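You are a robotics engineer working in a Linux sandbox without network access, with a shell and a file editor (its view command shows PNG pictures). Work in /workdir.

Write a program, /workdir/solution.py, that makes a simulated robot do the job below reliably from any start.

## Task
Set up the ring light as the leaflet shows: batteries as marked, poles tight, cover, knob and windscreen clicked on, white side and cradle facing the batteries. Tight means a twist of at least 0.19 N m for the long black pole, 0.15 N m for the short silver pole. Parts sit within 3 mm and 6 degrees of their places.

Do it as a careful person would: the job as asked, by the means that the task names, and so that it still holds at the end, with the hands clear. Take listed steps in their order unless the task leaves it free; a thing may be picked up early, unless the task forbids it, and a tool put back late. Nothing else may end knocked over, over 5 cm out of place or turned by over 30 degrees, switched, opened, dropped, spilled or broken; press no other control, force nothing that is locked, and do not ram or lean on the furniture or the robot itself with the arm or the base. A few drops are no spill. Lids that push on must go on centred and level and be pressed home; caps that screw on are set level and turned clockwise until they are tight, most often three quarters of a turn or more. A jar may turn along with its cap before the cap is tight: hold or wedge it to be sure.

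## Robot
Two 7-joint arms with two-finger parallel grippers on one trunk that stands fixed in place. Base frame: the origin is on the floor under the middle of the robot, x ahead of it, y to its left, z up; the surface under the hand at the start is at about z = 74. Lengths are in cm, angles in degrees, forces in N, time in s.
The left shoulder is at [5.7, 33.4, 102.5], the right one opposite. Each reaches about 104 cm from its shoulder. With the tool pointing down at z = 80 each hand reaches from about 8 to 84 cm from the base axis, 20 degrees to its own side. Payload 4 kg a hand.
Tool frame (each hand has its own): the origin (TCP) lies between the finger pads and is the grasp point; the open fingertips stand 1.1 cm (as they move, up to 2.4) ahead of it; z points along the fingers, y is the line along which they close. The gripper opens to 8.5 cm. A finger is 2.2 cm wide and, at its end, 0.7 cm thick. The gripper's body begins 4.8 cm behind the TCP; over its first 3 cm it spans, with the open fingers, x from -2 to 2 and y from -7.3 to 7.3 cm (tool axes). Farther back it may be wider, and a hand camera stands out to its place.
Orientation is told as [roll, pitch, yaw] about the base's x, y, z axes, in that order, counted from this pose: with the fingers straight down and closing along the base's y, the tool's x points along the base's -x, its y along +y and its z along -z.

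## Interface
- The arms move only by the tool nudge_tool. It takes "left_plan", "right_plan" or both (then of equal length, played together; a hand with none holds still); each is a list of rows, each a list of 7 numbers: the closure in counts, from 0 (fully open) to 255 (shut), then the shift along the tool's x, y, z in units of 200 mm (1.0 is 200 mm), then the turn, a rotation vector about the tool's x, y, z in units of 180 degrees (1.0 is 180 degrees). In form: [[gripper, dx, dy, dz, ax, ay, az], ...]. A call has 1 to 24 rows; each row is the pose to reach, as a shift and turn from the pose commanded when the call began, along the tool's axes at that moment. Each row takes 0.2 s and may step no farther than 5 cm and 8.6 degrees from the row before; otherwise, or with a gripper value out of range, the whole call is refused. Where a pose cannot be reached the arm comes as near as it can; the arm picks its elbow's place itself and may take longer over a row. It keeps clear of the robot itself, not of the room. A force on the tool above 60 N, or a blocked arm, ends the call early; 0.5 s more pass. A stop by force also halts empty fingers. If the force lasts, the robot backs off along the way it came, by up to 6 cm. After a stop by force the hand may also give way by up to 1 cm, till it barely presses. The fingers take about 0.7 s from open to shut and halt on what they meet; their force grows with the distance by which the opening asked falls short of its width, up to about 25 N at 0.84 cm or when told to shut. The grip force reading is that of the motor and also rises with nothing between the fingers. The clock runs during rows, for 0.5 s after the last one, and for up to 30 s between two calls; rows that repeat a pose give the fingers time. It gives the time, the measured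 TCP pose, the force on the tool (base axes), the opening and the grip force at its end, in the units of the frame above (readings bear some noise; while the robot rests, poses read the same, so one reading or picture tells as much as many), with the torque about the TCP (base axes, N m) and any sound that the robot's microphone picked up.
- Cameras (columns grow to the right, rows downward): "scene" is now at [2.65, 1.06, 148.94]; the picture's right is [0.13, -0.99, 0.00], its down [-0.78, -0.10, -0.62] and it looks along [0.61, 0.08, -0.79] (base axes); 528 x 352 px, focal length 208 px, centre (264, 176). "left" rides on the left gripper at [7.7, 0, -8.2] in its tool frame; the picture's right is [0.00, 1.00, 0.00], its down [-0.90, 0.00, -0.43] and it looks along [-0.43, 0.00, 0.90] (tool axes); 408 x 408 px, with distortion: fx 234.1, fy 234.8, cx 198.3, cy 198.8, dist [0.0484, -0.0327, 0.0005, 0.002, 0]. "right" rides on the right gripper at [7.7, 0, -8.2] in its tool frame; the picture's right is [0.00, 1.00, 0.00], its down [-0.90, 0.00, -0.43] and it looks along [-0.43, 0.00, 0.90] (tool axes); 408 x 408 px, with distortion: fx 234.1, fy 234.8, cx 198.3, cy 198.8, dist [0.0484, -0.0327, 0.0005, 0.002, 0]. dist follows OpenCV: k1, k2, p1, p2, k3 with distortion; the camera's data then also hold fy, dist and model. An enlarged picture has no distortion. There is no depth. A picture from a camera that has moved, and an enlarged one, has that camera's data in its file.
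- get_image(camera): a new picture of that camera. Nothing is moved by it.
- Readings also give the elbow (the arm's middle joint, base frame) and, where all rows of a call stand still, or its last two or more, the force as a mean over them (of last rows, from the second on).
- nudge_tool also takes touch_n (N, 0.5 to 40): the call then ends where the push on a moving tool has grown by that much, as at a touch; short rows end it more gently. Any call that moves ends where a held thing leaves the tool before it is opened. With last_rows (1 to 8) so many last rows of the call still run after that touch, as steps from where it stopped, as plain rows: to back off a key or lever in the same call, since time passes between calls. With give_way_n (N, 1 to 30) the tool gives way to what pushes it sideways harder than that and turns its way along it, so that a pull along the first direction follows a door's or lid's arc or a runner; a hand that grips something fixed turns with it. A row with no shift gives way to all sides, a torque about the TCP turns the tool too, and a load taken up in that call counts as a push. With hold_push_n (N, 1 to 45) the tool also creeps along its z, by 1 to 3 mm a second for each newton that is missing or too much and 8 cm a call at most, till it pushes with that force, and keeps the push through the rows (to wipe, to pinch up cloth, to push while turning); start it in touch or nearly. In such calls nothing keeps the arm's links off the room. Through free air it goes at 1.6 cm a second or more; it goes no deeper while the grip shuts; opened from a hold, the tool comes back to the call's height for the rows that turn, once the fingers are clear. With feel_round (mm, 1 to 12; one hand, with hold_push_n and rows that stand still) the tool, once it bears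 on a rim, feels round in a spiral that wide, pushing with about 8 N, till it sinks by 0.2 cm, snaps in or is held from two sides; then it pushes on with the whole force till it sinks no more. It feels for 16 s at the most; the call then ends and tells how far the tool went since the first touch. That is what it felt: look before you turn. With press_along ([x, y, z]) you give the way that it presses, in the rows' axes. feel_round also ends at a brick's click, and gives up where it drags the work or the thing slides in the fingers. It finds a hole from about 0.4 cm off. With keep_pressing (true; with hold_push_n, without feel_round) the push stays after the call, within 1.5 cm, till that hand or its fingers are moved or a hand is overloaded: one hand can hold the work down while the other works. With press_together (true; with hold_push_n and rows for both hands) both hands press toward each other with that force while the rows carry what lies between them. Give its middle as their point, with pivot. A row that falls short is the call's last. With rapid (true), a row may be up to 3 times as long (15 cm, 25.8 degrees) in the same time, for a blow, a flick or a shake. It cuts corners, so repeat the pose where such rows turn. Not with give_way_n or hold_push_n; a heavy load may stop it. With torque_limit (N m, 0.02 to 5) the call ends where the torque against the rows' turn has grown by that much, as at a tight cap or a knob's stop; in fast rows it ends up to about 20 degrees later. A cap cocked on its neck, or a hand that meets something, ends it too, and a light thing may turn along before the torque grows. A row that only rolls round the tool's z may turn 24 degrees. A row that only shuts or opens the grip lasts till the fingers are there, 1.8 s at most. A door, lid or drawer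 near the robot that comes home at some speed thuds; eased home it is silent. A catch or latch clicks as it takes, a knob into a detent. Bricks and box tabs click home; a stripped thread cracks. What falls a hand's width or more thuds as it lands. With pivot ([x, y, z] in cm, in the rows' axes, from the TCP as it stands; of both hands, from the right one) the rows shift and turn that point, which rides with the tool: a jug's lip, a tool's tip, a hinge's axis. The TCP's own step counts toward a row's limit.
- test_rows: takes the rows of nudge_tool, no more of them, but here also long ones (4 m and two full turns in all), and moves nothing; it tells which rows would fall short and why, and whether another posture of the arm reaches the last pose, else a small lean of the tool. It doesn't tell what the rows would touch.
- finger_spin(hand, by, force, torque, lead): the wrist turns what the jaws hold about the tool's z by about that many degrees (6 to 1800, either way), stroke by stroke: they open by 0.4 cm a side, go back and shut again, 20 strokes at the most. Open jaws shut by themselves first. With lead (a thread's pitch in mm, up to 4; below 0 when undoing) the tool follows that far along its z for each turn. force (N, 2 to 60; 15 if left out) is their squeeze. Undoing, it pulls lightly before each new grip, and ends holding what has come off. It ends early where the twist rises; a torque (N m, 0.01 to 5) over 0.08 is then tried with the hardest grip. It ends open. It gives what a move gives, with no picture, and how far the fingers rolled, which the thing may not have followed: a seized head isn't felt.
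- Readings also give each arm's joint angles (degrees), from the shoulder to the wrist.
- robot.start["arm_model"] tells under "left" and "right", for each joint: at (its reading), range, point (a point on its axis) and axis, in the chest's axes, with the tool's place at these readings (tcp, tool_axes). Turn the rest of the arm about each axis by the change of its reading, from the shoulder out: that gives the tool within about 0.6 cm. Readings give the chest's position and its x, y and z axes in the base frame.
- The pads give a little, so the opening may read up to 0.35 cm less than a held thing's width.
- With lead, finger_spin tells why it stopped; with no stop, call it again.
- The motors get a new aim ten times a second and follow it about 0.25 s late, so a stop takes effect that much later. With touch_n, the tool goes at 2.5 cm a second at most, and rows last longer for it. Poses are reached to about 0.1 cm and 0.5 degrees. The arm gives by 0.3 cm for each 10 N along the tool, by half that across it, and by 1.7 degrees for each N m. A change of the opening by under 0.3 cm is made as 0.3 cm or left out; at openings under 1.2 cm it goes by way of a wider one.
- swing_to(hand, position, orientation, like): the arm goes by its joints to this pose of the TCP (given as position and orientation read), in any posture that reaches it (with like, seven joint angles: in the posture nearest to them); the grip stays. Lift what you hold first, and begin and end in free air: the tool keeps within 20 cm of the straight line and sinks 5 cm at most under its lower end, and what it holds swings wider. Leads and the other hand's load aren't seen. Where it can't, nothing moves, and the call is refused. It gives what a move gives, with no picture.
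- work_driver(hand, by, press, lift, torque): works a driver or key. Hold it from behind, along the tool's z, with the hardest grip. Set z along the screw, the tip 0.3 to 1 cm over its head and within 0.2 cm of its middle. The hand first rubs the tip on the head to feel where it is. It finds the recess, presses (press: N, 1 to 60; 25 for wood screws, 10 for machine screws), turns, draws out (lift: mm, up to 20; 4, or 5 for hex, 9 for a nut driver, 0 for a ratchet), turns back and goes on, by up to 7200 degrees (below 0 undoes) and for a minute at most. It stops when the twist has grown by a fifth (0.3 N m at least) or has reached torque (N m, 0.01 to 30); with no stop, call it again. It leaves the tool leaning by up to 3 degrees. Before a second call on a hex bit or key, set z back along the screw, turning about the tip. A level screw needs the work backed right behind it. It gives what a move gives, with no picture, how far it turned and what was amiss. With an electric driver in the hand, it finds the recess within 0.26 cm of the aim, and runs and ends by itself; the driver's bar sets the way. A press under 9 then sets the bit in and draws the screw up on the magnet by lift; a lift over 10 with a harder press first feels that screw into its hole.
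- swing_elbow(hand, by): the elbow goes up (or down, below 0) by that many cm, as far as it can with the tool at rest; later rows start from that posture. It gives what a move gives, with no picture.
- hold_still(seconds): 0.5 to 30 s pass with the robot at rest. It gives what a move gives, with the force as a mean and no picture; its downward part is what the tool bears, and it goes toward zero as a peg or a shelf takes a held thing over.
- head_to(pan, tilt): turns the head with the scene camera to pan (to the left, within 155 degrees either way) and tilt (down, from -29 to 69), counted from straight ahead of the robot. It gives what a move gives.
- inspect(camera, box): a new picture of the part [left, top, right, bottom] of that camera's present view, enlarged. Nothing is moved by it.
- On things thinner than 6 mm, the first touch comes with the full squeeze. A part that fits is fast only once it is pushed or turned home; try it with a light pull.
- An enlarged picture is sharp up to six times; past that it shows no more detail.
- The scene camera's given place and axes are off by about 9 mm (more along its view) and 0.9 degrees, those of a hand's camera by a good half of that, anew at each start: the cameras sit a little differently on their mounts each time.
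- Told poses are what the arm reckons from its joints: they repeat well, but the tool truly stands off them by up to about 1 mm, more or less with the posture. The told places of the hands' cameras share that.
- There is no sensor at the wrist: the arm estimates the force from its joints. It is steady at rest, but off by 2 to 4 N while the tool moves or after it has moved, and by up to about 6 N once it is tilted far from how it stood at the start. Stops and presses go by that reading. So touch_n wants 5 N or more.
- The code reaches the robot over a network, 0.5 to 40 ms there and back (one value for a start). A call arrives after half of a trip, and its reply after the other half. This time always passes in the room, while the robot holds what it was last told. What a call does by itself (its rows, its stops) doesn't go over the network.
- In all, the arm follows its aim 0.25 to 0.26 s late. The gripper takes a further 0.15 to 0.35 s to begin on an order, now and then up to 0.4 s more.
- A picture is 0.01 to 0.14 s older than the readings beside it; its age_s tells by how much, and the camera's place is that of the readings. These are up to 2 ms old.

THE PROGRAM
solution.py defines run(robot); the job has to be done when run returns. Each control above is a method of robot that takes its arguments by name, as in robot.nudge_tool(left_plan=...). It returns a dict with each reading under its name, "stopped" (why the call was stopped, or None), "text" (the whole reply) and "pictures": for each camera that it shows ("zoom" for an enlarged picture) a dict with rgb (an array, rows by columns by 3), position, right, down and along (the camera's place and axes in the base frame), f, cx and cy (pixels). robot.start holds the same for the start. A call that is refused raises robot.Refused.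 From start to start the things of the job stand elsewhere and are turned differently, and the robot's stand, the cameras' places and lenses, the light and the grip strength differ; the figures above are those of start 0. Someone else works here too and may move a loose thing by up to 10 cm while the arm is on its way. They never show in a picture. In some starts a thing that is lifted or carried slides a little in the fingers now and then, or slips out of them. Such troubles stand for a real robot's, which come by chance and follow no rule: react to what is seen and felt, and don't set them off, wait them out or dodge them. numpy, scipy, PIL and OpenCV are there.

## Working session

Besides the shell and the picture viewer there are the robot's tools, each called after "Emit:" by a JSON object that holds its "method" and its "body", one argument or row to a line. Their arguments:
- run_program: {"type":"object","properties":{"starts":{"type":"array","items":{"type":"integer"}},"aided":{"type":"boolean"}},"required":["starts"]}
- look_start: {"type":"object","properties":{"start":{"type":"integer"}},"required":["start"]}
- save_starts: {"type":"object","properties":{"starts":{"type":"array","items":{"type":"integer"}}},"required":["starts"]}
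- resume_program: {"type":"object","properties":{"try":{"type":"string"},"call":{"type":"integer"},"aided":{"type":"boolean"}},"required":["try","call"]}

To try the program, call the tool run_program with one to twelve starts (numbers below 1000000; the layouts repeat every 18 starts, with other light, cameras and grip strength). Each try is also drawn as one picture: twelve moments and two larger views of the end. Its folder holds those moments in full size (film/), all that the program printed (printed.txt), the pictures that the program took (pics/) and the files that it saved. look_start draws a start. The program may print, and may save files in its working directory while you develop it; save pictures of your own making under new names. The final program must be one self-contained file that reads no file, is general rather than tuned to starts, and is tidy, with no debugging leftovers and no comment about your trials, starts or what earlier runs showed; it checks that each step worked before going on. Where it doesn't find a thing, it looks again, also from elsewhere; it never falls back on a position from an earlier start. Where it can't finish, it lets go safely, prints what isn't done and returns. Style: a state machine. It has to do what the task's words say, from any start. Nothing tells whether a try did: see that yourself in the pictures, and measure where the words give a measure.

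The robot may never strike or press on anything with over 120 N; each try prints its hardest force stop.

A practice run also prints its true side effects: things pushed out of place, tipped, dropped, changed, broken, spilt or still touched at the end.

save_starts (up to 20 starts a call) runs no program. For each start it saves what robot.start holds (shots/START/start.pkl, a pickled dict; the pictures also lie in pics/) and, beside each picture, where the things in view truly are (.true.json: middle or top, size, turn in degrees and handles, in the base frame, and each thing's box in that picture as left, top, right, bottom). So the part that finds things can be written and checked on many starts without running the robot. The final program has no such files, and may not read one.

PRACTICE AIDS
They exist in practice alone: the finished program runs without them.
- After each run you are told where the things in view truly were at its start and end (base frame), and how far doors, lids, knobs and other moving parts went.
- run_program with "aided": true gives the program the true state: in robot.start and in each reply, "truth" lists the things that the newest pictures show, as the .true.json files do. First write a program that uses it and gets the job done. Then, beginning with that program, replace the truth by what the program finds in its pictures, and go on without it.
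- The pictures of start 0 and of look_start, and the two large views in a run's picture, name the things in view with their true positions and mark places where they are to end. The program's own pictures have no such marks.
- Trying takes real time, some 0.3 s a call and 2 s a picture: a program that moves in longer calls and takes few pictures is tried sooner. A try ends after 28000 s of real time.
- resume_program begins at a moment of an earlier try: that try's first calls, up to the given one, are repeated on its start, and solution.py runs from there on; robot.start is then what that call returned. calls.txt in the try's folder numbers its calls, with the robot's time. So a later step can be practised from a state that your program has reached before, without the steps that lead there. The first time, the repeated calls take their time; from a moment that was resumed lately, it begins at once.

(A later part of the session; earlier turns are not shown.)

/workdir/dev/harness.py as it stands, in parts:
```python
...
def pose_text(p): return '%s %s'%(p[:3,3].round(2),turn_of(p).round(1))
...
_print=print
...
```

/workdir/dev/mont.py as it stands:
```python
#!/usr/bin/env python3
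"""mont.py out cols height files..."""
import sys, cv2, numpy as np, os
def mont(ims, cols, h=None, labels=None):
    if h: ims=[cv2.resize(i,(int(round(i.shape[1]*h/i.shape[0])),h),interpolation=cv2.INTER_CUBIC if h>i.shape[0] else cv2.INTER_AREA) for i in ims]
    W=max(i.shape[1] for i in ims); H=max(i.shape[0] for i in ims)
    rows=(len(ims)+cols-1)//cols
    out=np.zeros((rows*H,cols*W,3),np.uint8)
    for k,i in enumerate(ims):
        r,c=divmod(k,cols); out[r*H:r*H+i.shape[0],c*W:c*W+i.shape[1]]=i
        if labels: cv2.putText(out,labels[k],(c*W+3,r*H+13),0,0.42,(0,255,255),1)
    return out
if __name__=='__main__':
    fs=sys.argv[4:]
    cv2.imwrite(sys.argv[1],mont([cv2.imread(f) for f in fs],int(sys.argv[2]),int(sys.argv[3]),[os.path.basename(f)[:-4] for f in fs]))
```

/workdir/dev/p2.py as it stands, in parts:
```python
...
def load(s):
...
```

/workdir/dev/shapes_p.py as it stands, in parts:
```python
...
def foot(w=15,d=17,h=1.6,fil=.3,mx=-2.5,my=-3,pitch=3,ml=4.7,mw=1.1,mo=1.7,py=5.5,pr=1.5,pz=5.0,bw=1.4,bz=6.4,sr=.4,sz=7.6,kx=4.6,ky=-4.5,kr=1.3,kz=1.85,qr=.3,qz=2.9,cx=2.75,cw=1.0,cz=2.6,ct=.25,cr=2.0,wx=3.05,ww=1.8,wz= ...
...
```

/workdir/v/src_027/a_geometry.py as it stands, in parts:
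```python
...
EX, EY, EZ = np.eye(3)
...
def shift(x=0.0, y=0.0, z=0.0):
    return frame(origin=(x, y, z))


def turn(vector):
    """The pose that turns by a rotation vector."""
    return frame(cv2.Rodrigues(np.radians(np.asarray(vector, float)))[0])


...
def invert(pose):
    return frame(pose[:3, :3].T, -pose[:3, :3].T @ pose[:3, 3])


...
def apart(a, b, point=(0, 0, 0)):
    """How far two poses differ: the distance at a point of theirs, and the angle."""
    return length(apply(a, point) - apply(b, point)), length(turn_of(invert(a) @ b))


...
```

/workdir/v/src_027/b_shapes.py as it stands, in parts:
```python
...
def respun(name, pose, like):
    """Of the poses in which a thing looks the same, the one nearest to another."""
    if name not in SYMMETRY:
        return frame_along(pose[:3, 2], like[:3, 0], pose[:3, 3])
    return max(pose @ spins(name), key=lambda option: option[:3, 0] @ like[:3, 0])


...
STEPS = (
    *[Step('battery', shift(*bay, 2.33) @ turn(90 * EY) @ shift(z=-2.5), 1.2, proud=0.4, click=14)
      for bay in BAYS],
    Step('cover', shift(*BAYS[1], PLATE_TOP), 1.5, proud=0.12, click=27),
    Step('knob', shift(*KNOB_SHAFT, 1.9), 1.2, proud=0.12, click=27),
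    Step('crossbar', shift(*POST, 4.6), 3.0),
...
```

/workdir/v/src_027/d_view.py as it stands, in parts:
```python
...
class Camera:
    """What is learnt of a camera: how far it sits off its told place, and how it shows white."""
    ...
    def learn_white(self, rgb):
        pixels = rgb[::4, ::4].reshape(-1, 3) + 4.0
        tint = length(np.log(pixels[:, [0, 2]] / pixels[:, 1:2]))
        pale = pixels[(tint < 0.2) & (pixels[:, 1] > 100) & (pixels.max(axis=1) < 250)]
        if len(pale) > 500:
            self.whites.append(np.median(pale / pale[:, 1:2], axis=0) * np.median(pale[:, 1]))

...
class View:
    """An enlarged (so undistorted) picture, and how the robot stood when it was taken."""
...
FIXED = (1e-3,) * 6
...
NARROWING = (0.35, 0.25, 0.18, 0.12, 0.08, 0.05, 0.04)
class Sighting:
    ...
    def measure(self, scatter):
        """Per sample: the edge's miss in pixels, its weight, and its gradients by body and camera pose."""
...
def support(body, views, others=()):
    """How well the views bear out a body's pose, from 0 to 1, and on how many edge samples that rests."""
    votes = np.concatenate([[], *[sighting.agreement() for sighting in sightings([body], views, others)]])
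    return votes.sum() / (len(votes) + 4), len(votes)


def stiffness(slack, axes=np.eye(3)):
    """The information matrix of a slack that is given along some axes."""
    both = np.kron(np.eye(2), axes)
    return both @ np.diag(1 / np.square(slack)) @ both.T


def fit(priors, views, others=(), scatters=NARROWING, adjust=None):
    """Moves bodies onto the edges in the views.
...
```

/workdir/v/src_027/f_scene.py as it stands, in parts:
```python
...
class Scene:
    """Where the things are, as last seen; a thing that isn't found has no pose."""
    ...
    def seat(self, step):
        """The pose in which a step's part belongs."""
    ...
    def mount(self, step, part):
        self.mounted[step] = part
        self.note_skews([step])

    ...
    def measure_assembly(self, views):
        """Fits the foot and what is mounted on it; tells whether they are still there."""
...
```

View /workdir/v/a.png

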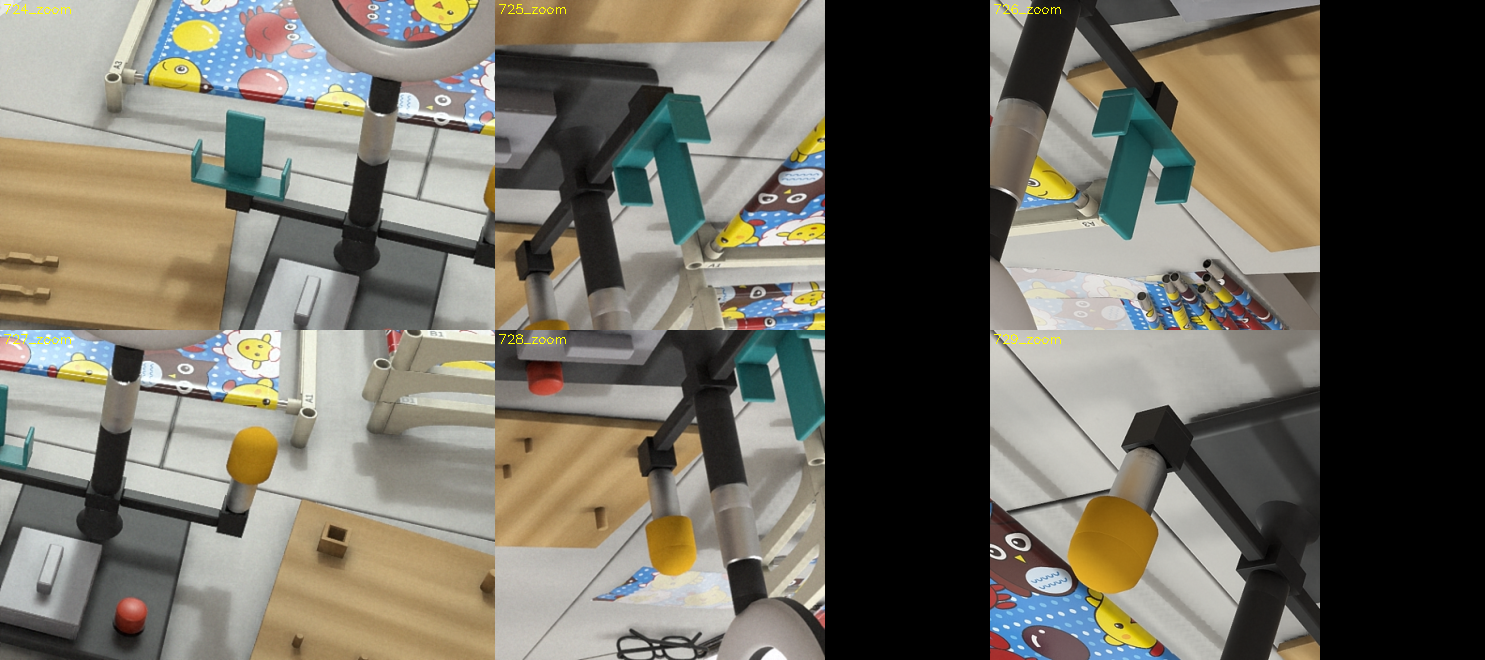

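```bash
cd /workdir && cat runs/027_start53/pics/728_zoom.json; echo; cat src/c_arm.py; sed -n '1,100p' src/b_shapes.py
```

```text
{"position": [38.06, 69.99, 114.04], "right": [0.9184, 0.3643, 0.1548], "down": [0.0457, -0.4861, 0.8727], "along": [0.3931, -0.7944, -0.4631], "f": 1404.5, "cx": 229.8, "cy": 47.8, "age_s": 0.022}


# ----------------------------------------------------------------------------- the arms

SIDES = {'left': 1, 'right': -1}
TOOL_DOWN = np.diag([-1.0, 1.0, -1.0])
ROW_SHIFT, ROW_TURN, CALL_ROWS = 4.5, 8.0, 24
MOST_BEND = 112


class Setback(Exception):
    """A motion didn't go as planned."""


class Link:
    """Passes calls to the robot, and keeps the newest readings and the count of snaps heard."""

    def __init__(self, robot):
        self.robot, self.readings, self.snaps = robot, robot.start, 0

    def call(self, control, **arguments):
        try:
            reply = getattr(self.robot, control)(**arguments)
        except self.robot.Refused as refusal:
            raise Setback(f'{control} was refused: {refusal}') from refusal
        if 'left_position' in reply:
            self.readings = reply
        self.snaps += 'snap' in str(reply.get('heard'))
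        return reply


def tool_axes(postures):
    forearm = Rotation.from_euler('ZY', postures[:, [0, 2]], degrees=True)
    return (forearm * Rotation.from_euler('ZYZ', postures[:, 3:] + (0, 0, 180), degrees=True)).as_matrix()


class Arm:
    """One arm: its readings, a model of its reach, and its motions."""

    def __init__(self, link, side):
        self.link, self.side, self.sign = link, side, SIDES[side]
        model = link.robot.start['arm_model'][side]
        points = np.array(model['point'] + [model['tcp']]) + link.readings['chest position']
        self.shoulder = np.append(points[0, :2], points[1, 2])
        self.upper, self.fore, self.hand = length(points[[3, 5, 7]] - points[[1, 3, 5]])
        self.span = self.upper + self.fore - 0.55
        self.closure, self.idle_force = 0, 0.0

    def reading(self, name):
        return np.array(self.link.readings[f'{self.side}_{name}'], float)

    @property
    def pose(self):
        axes = Rotation.from_euler('xyz', self.reading('orientation'), degrees=True).as_matrix()
        return frame(axes @ TOOL_DOWN, self.reading('position'))

    @property
    def opening(self):
        return round(float(self.reading('opening')), 2)

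    def balls(self):
        """Balls in the base frame that fill the whole arm as it stands."""
        hand, pose, elbow = hand_balls(round(self.opening, 1)), self.pose, self.reading('elbow')
        links = np.vstack([np.linspace(apply(pose, -self.hand * EZ), elbow, 9),
                           np.linspace(elbow, self.shoulder, 11)])
        return np.vstack([np.column_stack([apply(pose, hand[:, :3]), hand[:, 3]]),
                          np.column_stack([links, np.full(len(links), 6.0)])])

    # The model takes the elbow to stand straight above the line from shoulder to wrist.

    def wrist_offsets(self, poses):
        return poses[..., :3, 3] - self.hand * poses[..., :3, 2] - self.shoulder

    def postures(self, poses):
        """Per pose: the arm's heading, the pitch of upper arm and forearm, and the wrist's three angles."""
        offset = self.wrist_offsets(poses)
        distance = length(offset)

        def corner(near, far):
            return np.arccos(np.clip((near ** 2 + distance ** 2 - far ** 2) / (2 * near * distance), -1, 1))

        bearing, slope = np.arctan2(offset[:, 1], offset[:, 0]), np.arccos(offset[:, 2] / distance)
        upper, fore = slope - corner(self.upper, self.fore), slope + corner(self.fore, self.upper)
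        forearm = Rotation.from_euler('ZY', np.column_stack([bearing, fore])).as_matrix()
        wrist = forearm.transpose(0, 2, 1) @ poses[:, :3, :3]
        return np.degrees(np.column_stack([
            bearing, upper, fore, np.arctan2(wrist[:, 1, 2], wrist[:, 0, 2]),
            np.arccos(np.clip(wrist[:, 2, 2], -1, 1)), np.arctan2(-wrist[:, 2, 1], wrist[:, 2, 0])]))

    def strain(self, poses):
        """Per pose: how awkward it is for the arm, infinite where it is out of reach."""
        distance = length(self.wrist_offsets(poses))
        twist, bend, roll = np.abs(self.postures(poses)[:, 3:]).T
        strain = (ramp(twist, 50, 120) + 2 * ramp(bend, 35, 10) + 2 * ramp(bend, 95, MOST_BEND)
                  + 2 * ramp(roll, 115, 160) + roll / 600 + ramp(distance, self.span - 1.5, self.span) / 2)
        strain += ramp(-self.sign * poses[:, 1, 3], 12, 42)
        possible = (distance > 32) & (distance < self.span + 0.05) & (bend > 10) & (bend < MOST_BEND)
        return np.where(possible & (twist < 120) & (roll < 160), strain, np.inf)

    def drawn_in(self, poses):
        """The poses, shifted level toward the shoulder as far as the arm's length asks."""
        offset, poses = self.wrist_offsets(poses), poses.copy()
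        excess = length(offset[:, :2]) - np.sqrt(np.maximum(self.span ** 2 - offset[:, 2] ** 2, 0))
        poses[:, :2, 3] -= np.maximum(excess, 0)[:, None] * unit(offset[:, :2])
        return poses

    def eased(self, poses):
        """The poses, drawn in and leant as far as the arm's length and the wrist's stop ask."""
        poses = self.drawn_in(poses)
        postures = self.postures(poses)
        postures[:, 4] = np.minimum(postures[:, 4], MOST_BEND - 0.3)
        poses[:, :3, :3] = tool_axes(postures)
        return self.drawn_in(poses)

    def rows(self, poses):
        rows, turned = [], np.zeros(3)
        for step in invert(self.pose) @ np.array(poses):
            short = turn_of(step)
            turned = min(short, short - 360 * unit(short), key=lambda vector, last=turned: length(vector - last))
            rows.append([self.closure, *map(float, step[:3, 3] / 20), *map(float, turned / 180)])
        return rows

    def can_follow(self, poses):
        """Asks the robot whether the arm, as it stands, gets through these poses."""
        rows = self.rows(np.array(poses)[thinned(len(poses), CALL_ROWS)])
        return 'fall short' not in self.link.call('test_rows', **{f'{self.side}_plan': rows})['text']

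    def play(self, rows, **options):
        """Plays one call of rows; tells whether it ended at a touch that its options felt for."""
        stopped = self.link.call('nudge_tool', **{f'{self.side}_plan': rows}, **options)['stopped'] or ''
        touched = 'as was asked' in stopped or 'left the tool' in stopped or 'feel_round' in options
        if stopped and not (options and touched):
            raise Setback(stopped)
        return bool(stopped)

    def follow(self, poses, **options):
        """Goes through poses that lie one row apart; tells whether it ended at a touch."""
        for part in np.array_split(np.array(poses), -(-len(poses) // (CALL_ROWS - 3))):
            if self.play(self.rows([*line(self.pose, part[0], ROW_SHIFT + 0.4, ROW_TURN + 0.5), *part[1:]]),
                         **options):
                return True
        return False

    def move(self, goal, step=2.0, **options):
        return self.follow(line(self.pose, goal, step, ROW_TURN), **options)

    def swing(self, goal):
        """Goes to a pose by the joints, into the posture that the model assumes."""
        bearing, upper, fore, twist, bend, roll = self.postures(goal[None])[0]
        joints = [-self.sign * bearing, upper, 0, fore - upper, self.sign * twist, bend, self.sign * roll]
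        angles = Rotation.from_matrix(goal[:3, :3] @ TOOL_DOWN).as_euler('xyz', degrees=True)
        self.link.call('swing_to', hand=self.side, position=goal[:3, 3].tolist(),
                       orientation=angles.tolist(), like=[float(joint) for joint in joints])

    def unwind(self):
        """Rolls the hand back to the middle of its range."""
        roll = self.postures(self.pose[None])[0, 5]
        self.follow([self.pose @ turn(angle * EZ) for angle in np.linspace(0, -roll, int(abs(roll) / 7.5) + 2)[1:]])

    def still_rows(self, count):
        return [[self.closure, 0, 0, 0, 0, 0, 0]] * count

    def set_opening(self, opening):
        closure = int(np.clip(round(255 * (1 - opening / WIDE_OPEN)), 0, 255))
        if closure != self.closure:
            self.closure = closure
            for _ in range(3):
                if not self.link.call('nudge_tool', **{f'{self.side}_plan': self.still_rows(1)})['stopped']:
                    break

    def tare(self):
        """Notes what the force reads in free air."""
        self.idle_force = self.reading('contact_force')[2]

    @property
    def bearing(self):
        """How hard the tool presses down."""
        return self.reading('contact_force')[2] - self.idle_force

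    def creep(self, goal, touch=7.0):
        """Goes slowly toward a pose until something really is in the way; tells how far short it stayed."""
        for _ in range(3):
            before = self.pose
            if not self.move(goal, 0.3, touch_n=touch) or apart(before, self.pose)[0] < 0.2:
                break
            if apart(goal, self.pose)[0] < 0.8:
                break
        return apart(goal, self.pose)[0]

    def press(self, force, **options):
        """Presses straight down, then eases off; tells the pose that it reached."""
        self.play(self.still_rows(8), hold_push_n=float(np.clip(force + self.idle_force, 1, 45)),
                  press_along=(-self.pose[2, :3]).tolist(), **options)
        reached = self.pose
        for _ in range(4):
            if self.bearing < 5 or self.pose[2, 3] > reached[2, 3] + 0.1:
                break
            self.play(self.rows([shift(z=min(0.04 * self.bearing, 1.2)) @ self.pose]))
        return reached

    def screw(self, twist):
        """Turns what lies between the fingers clockwise; tells whether it got as tight as asked."""
        for _ in range(5):
            stopped = self.link.call('finger_spin', hand=self.side, by=1500, force=15, torque=twist,
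                                     lead=THREAD_LEAD)['stopped']
            self.closure = int(round(255 * (1 - self.opening / WIDE_OPEN)))
            if stopped:
                return 'twist' in stopped
        return False


# ----------------------------------------------------------------------------- the kit
# A part's origin is the middle of its underside, and its z axis points up, as assembled.
# On the foot, x runs from the batteries to the knob and y from the batteries to the post.

TABLE_HEIGHT = 74.0
PLATE_TOP = 1.6
POST = (0.0, 5.5)
KNOB_SHAFT = (4.5, -4.5)
BAYS = ((-2.5, 0.0), (-2.5, -3.0), (-2.5, -6.0))
SOCKET_OFFSET = 10.5
THREAD_LEAD = 1.25
BOARD_SIZE, BOARD_TOP = (26.0, 21.0), 1.1
HOLDERS = {'ring': ((3, 6.5), (-5, -5.5), (-10, -5.5)), 'cradle': ((-9.6, 6.2), (7.5, -5.0))}
RING_FACE = shift(z=10.6) @ turn(90 * EX)


def bay_solids(x, y):
    solids = [Box((4.8, 1.12), (1.63, 1.63), 'any', (x, y), kind='print')]
    for end in (-1, 1):
        solids += [Box((0.26, 1.0), (PLATE_TOP, 2.75), 'metal', (x + 2.74 * end, y), 0.1),
                   Box((0.2, 1.77), (PLATE_TOP, 2.4), 'dark', (x + 3.0 * end, y), kind='quiet')]
        solids += [Box((0.55, 0.3), (PLATE_TOP, 2.4), 'dark', (x + 2.0 * end, y + side), kind='quiet')
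                   for side in (-0.89, 0.89)]
    return solids


def crossbar_solids(end):
    socket = (end * SOCKET_OFFSET, 0)
    return [Box((8.4, 1.15), (0.25, 1.25), 'dark', (end * 5.4, 0), 0.15),
            Box((2.1, 2.1), (0, 2.4), 'dark', socket),
            Box((1.5, 1.5), (2.4, 2.4), 'dark', socket, kind='hole')]


SHAPES = {
    'foot': Shape(
        Box((15, 17), (0, PLATE_TOP), 'dark', fillet=0.3),
        Round((2.0, 1.4), (PLATE_TOP, 2.6), 'dark', POST, rims=(False, False)),
        Round(1.4, (2.6, 4.6), 'dark', POST, rims=(False, True)),
        Box((1.34, 1.34), (4.6, 6.2), 'metal', POST, 0.1),
        Round(0.4, (6.2, 7.6), 'metal', POST, (0, 0.15), rims=(False, True)),
        Round(1.3, (PLATE_TOP, 1.9), 'dark', KNOB_SHAFT),
        Round(0.28, (1.9, 3.0), 'metal', KNOB_SHAFT, (0, 0.12), rims=(False, True)),
        *[solid for bay in BAYS for solid in bay_solids(*bay)]),
    'board': Shape(Box(BOARD_SIZE, (0, BOARD_TOP), 'wood')),
    'racks': Shape(*[Box((9.8, 0.6), (BOARD_TOP, 1.9), 'wood', (-6.3, y)) for y in (-8.35, -4.73)]),
    'holders': Shape(
        *[Box((2.1, 2.1), (BOARD_TOP, 3.1), 'wood', at) for at in HOLDERS['cradle']],
        *[Round(0.3, (BOARD_TOP, 2.1), 'wood', at) for at in HOLDERS['ring'][1:]],
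        Round(0.45, (BOARD_TOP, 3.1), 'wood', HOLDERS['ring'][0])),
    'battery': Shape(
        Round(0.7, (0, 3.3), 'green', fillet=(0.05, 0), rims=(True, False)),
        Round(0.7, (3.3, 5.0), 'orange', fillet=(0, 0.05))),
    'cover': Shape(
        Box((6.8, 8.7), (0, 1.85), 'grey', fillet=0.05),
        Box((1.2, 4.3), (1.65, 3.2), 'grey', fillet=0.15)),
    'knob': Shape(
        Round(1.2, (0, 1.8), 'red', fillet=(0.03, 0.25)),
        Round(0.42, (0, 0), 'any', rims=(True, False))),
    'crossbar': Shape(
        Box((2.8, 2.8), (0, 1.6), 'dark'),
        Box((1.47, 1.47), (1.6, 1.6), 'dark', kind='hole'),
        *crossbar_solids(-1), *crossbar_solids(1)),
    'black pole': Shape(
        Round(1.25, (0, 7.0), 'dark', fillet=(0.05, 0.1)),
        Round(0.4, (7.0, 8.4), 'metal', fillet=(0, 0.15), rims=(False, True))),
    'silver pole': Shape(
        Round(1.25, (0, 5.0), 'metal', fillet=(0.05, 0.08)),
        Round(0.43, (5.0, 7.0), 'metal', fillet=(0, 0.15), rims=(False, True))),
    'cradle': Shape(
        Box((3.1, 0.6), (2.3, 9.0), 'teal', (0, 0.45), 0.12),
        Box((7.95, 2.19), (2.08, 2.57), 'teal', (0, -0.32), 0.1),
        *[Box((0.36, 2.19), (2.3, 5.14), 'teal', (x, -0.32), 0.1) for x in (-3.8, 3.8)],
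        Box((1.17, 1.17), (0, 2.08), 'dark')),
    'microphone': Shape(
        Round(1.05, (2.3, 6.1), 'metal', fillet=(0.1, 0.1)),
        Round(0.94, (6.1, 8.4), 'dark', fillet=(0, 0.5)),
        Box((1.17, 1.17), (0, 2.3), 'dark')),
    'windscreen': Shape(
        Round(1.7, (0, 3.8), 'yellow', fillet=(0.05, 1.35)),
        Round(1.12, (0, 0), 'any', rims=(True, False))),
    'ring': Shape(
        Round(8.0, (-1.08, 0.08), 'dark', pose=RING_FACE, bore=5.22, fillet=(0.5, 0)),
        Round(7.92, (0.08, 0.98), 'white', pose=RING_FACE, bore=5.25, fillet=(0, 0.85), rims=(False, True)),
        Round(1.08, (0, 3.0), 'dark', rims=(True, False))),
}
# How many turns about its z axis leave a thing the same; the others are round.
SYMMETRY = {'foot': 1, 'cradle': 1, 'ring': 1, 'board': 2, 'cover': 2, 'crossbar': 2, 'microphone': 4}


@functools.cache
def spins(name):
    count = SYMMETRY.get(name, 24)
    return np.array([turn(360 * index / count * EZ) for index in range(count)])


def respun(name, pose, like):
    """Of the poses in which a thing looks the same, the one nearest to another."""
    if name not in SYMMETRY:
```

```bash
cd /workdir && cat > dev/v1.py <<'EOF'
exec(open('/workdir/dev/rp.py').read())
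import json
class A:
    def balls(s): return np.array([[0,0,-500,1.]])
cams={n:Camera(n) for n in 'abc'}
def V(i,n):
    j=json.load(open(f'runs/027_start53/pics/{i}_zoom.json')); j['rgb']=cv2.imread(f'runs/027_start53/pics/{i}_zoom.png')[:,:,::-1].copy()
    v=View(cams[n],j,{'x':A()}); cams[n].learn_white(v.rgb); return v
vs=[V(724+i,'abc'[i%3]) for i in range(9)]
S=Scene(); S.foot.pose=shift(64.7,8.7,74)@turn(-90*EZ)
for st in STEPS:
    p=next(t for t in S.things if t.name==st.name and t.pose is None); p.pose=S.seat(st); S.mount(st,p)
fit({b:stiffness(FIXED) for b in S.found},vs,S.found,(0.9,0.7,0.6,0.5,0.4,*NARROWING),'cameras')
for c in cams.values(): _print(c.error,c.white)
for st in STEPS[-4:]:
  for views in (vs[3:6],vs[6:9]):
    part=S.mounted[st]; anchors=[b for b in S.found if b is not part]
    S.measure_assembly(views); part.pose=seat=S.seat(st)
    _print([support(part,[v],S.found) for v in views])
    b,n=S.measure(part,stiffness((0.3,0.3,0.3,3,3,5)),views,anchors)
    _print(st.name,b,n,apart(seat,respun(part.name,part.pose,seat)),pose_text(invert(seat)@part.pose))
EOF
python dev/v1.py
```

```text
[ 0.03 -0.26 -0.31 -0.32  0.07  0.37] [177.81 179.   172.77]
[-0.16 -0.19  0.01 -0.08  0.07  0.34] [184.58 181.   175.4 ]
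[ 0.67  0.59 -0.7   0.14  0.1   0.5 ] [189.   187.   180.36]
    assembly [64.7  8.7 77.8] yaw -89.9 tilt 0.0 [0.59 0.   0.   0.   0.49 0.63 0.59 0.78 0.77 0.69 0.49 0.67 0.71] [ 83   0   0   0 127  56 268 124  84 126 118 134  74] [-0.33 -0.1   0.16  0.04  0.23]
[(np.float64(0.6012535568721593), 57), (np.float64(0.7203213142654843), 69), (np.float64(0.0), 0)]
cradle 0.7295973208042591 124 (np.float64(0.06731004255283571), np.float64(0.21642834006000156)) [-0.04  0.05 -0.02] [-0.2  0.1 -0.1]
    assembly [64.71  8.69 77.8 ] yaw -89.8 tilt 0.0 [0.6  0.   0.   0.   0.49 0.63 0.59 0.78 0.76 0.7  0.47 0.66 0.7 ] [ 83   0   0   0 130  56 267 123  84 127 118 134  73] [-0.47 -0.16  0.15  0.39  0.18]
[(np.float64(0.6066563706376455), 57), (np.float64(0.7297879843213286), 70), (np.float64(0.0), 0)]
cradle 0.7157256043282114 125 (np.float64(0.07137666241700355), np.float64(0.24559459497169456)) [-0.05  0.05 -0.02] [-0.2  0.2  0. ]
    assembly [64.72  8.7  77.8 ] yaw -89.9 tilt 0.0 [0.59 0.   0.   0.   0.52 0.6  0.58 0.78 0.75 0.68 0.5  0.67 0.7 ] [ 84   0   0   0 127  56 268 124  84 126 118 134  74] [-0.33 -0.2   0.12  0.33  0.25]
[(np.float64(0.4195843449338598), 36), (np.float64(0.5268182752015947), 44), (np.float64(0.4287487099561594), 38)]
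microphone 0.4697305400060108 127 (np.float64(0.43785250551533833), np.float64(4.94864146559523)) [-0.18  0.35 -0.19] [4.  2.9 0.1]
    assembly [64.73  8.7  77.79] yaw -89.8 tilt 0.0 [0.6  0.   0.   0.   0.52 0.6  0.58 0.77 0.74 0.68 0.49 0.68 0.69] [ 82   0   0   0 130  56 267 123  84 127 118 134  73] [-0.43 -0.23  0.11  0.66  0.24]
[(np.float64(0.39629503225604495), 36), (np.float64(0.5342819823436102), 44), (np.float64(0.4142610295543041), 38)]
microphone 0.4654451072115342 127 (np.float64(0.42021414561397946), np.float64(4.622219991267424)) [-0.17  0.32 -0.21] [3.7 2.7 0.3]
    assembly [64.73  8.7  77.79] yaw -89.9 tilt 0.0 [0.59 0.   0.   0.   0.51 0.61 0.59 0.79 0.75 0.7  0.49 0.67 0.7 ] [ 84   0   0   0 127  56 268 124  84 126 118 134  74] [-0.34 -0.18  0.15  0.48  0.23]
[(np.float64(0.5478412714789881), 45), (np.float64(0.6816985660743198), 45), (np.float64(0.6793803254397721), 44)]
windscreen 0.766461615883332 134 (np.float64(0.055589183563013844), np.float64(1.1797961939724282)) [0.03 0.04 0.02] [ 0.8  0.9 -0.3]
    assembly [64.74  8.7  77.79] yaw -89.8 tilt 0.0 [0.59 0.   0.   0.   0.51 0.61 0.59 0.77 0.72 0.69 0.48 0.69 0.69] [ 83   0   0   0 130  56 267 123  84 126 118 134  73] [-0.43 -0.2   0.17  0.71  0.22]
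[(np.float64(0.5508213261394239), 45), (np.float64(0.689261030791141), 45), (np.float64(0.7119049973780295), 44)]
windscreen 0.7614773135415338 134 (np.float64(0.053819577611653235), np.float64(1.2403989074558566)) [0.03 0.04 0.02] [0.9 0.8 0. ]
    assembly [64.73  8.7  77.79] yaw -89.8 tilt 0.0 [0.6  0.   0.   0.   0.5  0.62 0.59 0.8  0.78 0.69 0.46 0.63 0.73] [ 84   0   0   0 127  56 268 124  84 126 118 134  75] [-0.36 -0.2   0.16  0.58  0.2 ]
[(np.float64(0.7526856349069142), 32), (np.float64(0.646165207616316), 42), (np.float64(0.0), 0)]
ring 0.7921282424276377 76 (np.float64(0.06407944454171466), np.float64(0.3464691286566036)) [ 0.01 -0.04 -0.05] [0.  0.3 0.2]
    assembly [64.76  8.7  77.79] yaw -89.8 tilt 0.0 [0.61 0.   0.   0.   0.5  0.63 0.59 0.78 0.75 0.69 0.47 0.66 0.7 ] [ 83   0   0   0 130  56 267 123  84 126 118 134  73] [-0.43 -0.2   0.16  0.8   0.2 ]
[(np.float64(0.7469351262917114), 32), (np.float64(0.6019067556748979), 41), (np.float64(0.0), 0)]
ring 0.7892615634130302 75 (np.float64(0.06052912780299584), np.float64(0.3313458855274629)) [ 0.   -0.04 -0.04] [0.  0.2 0.2]
```

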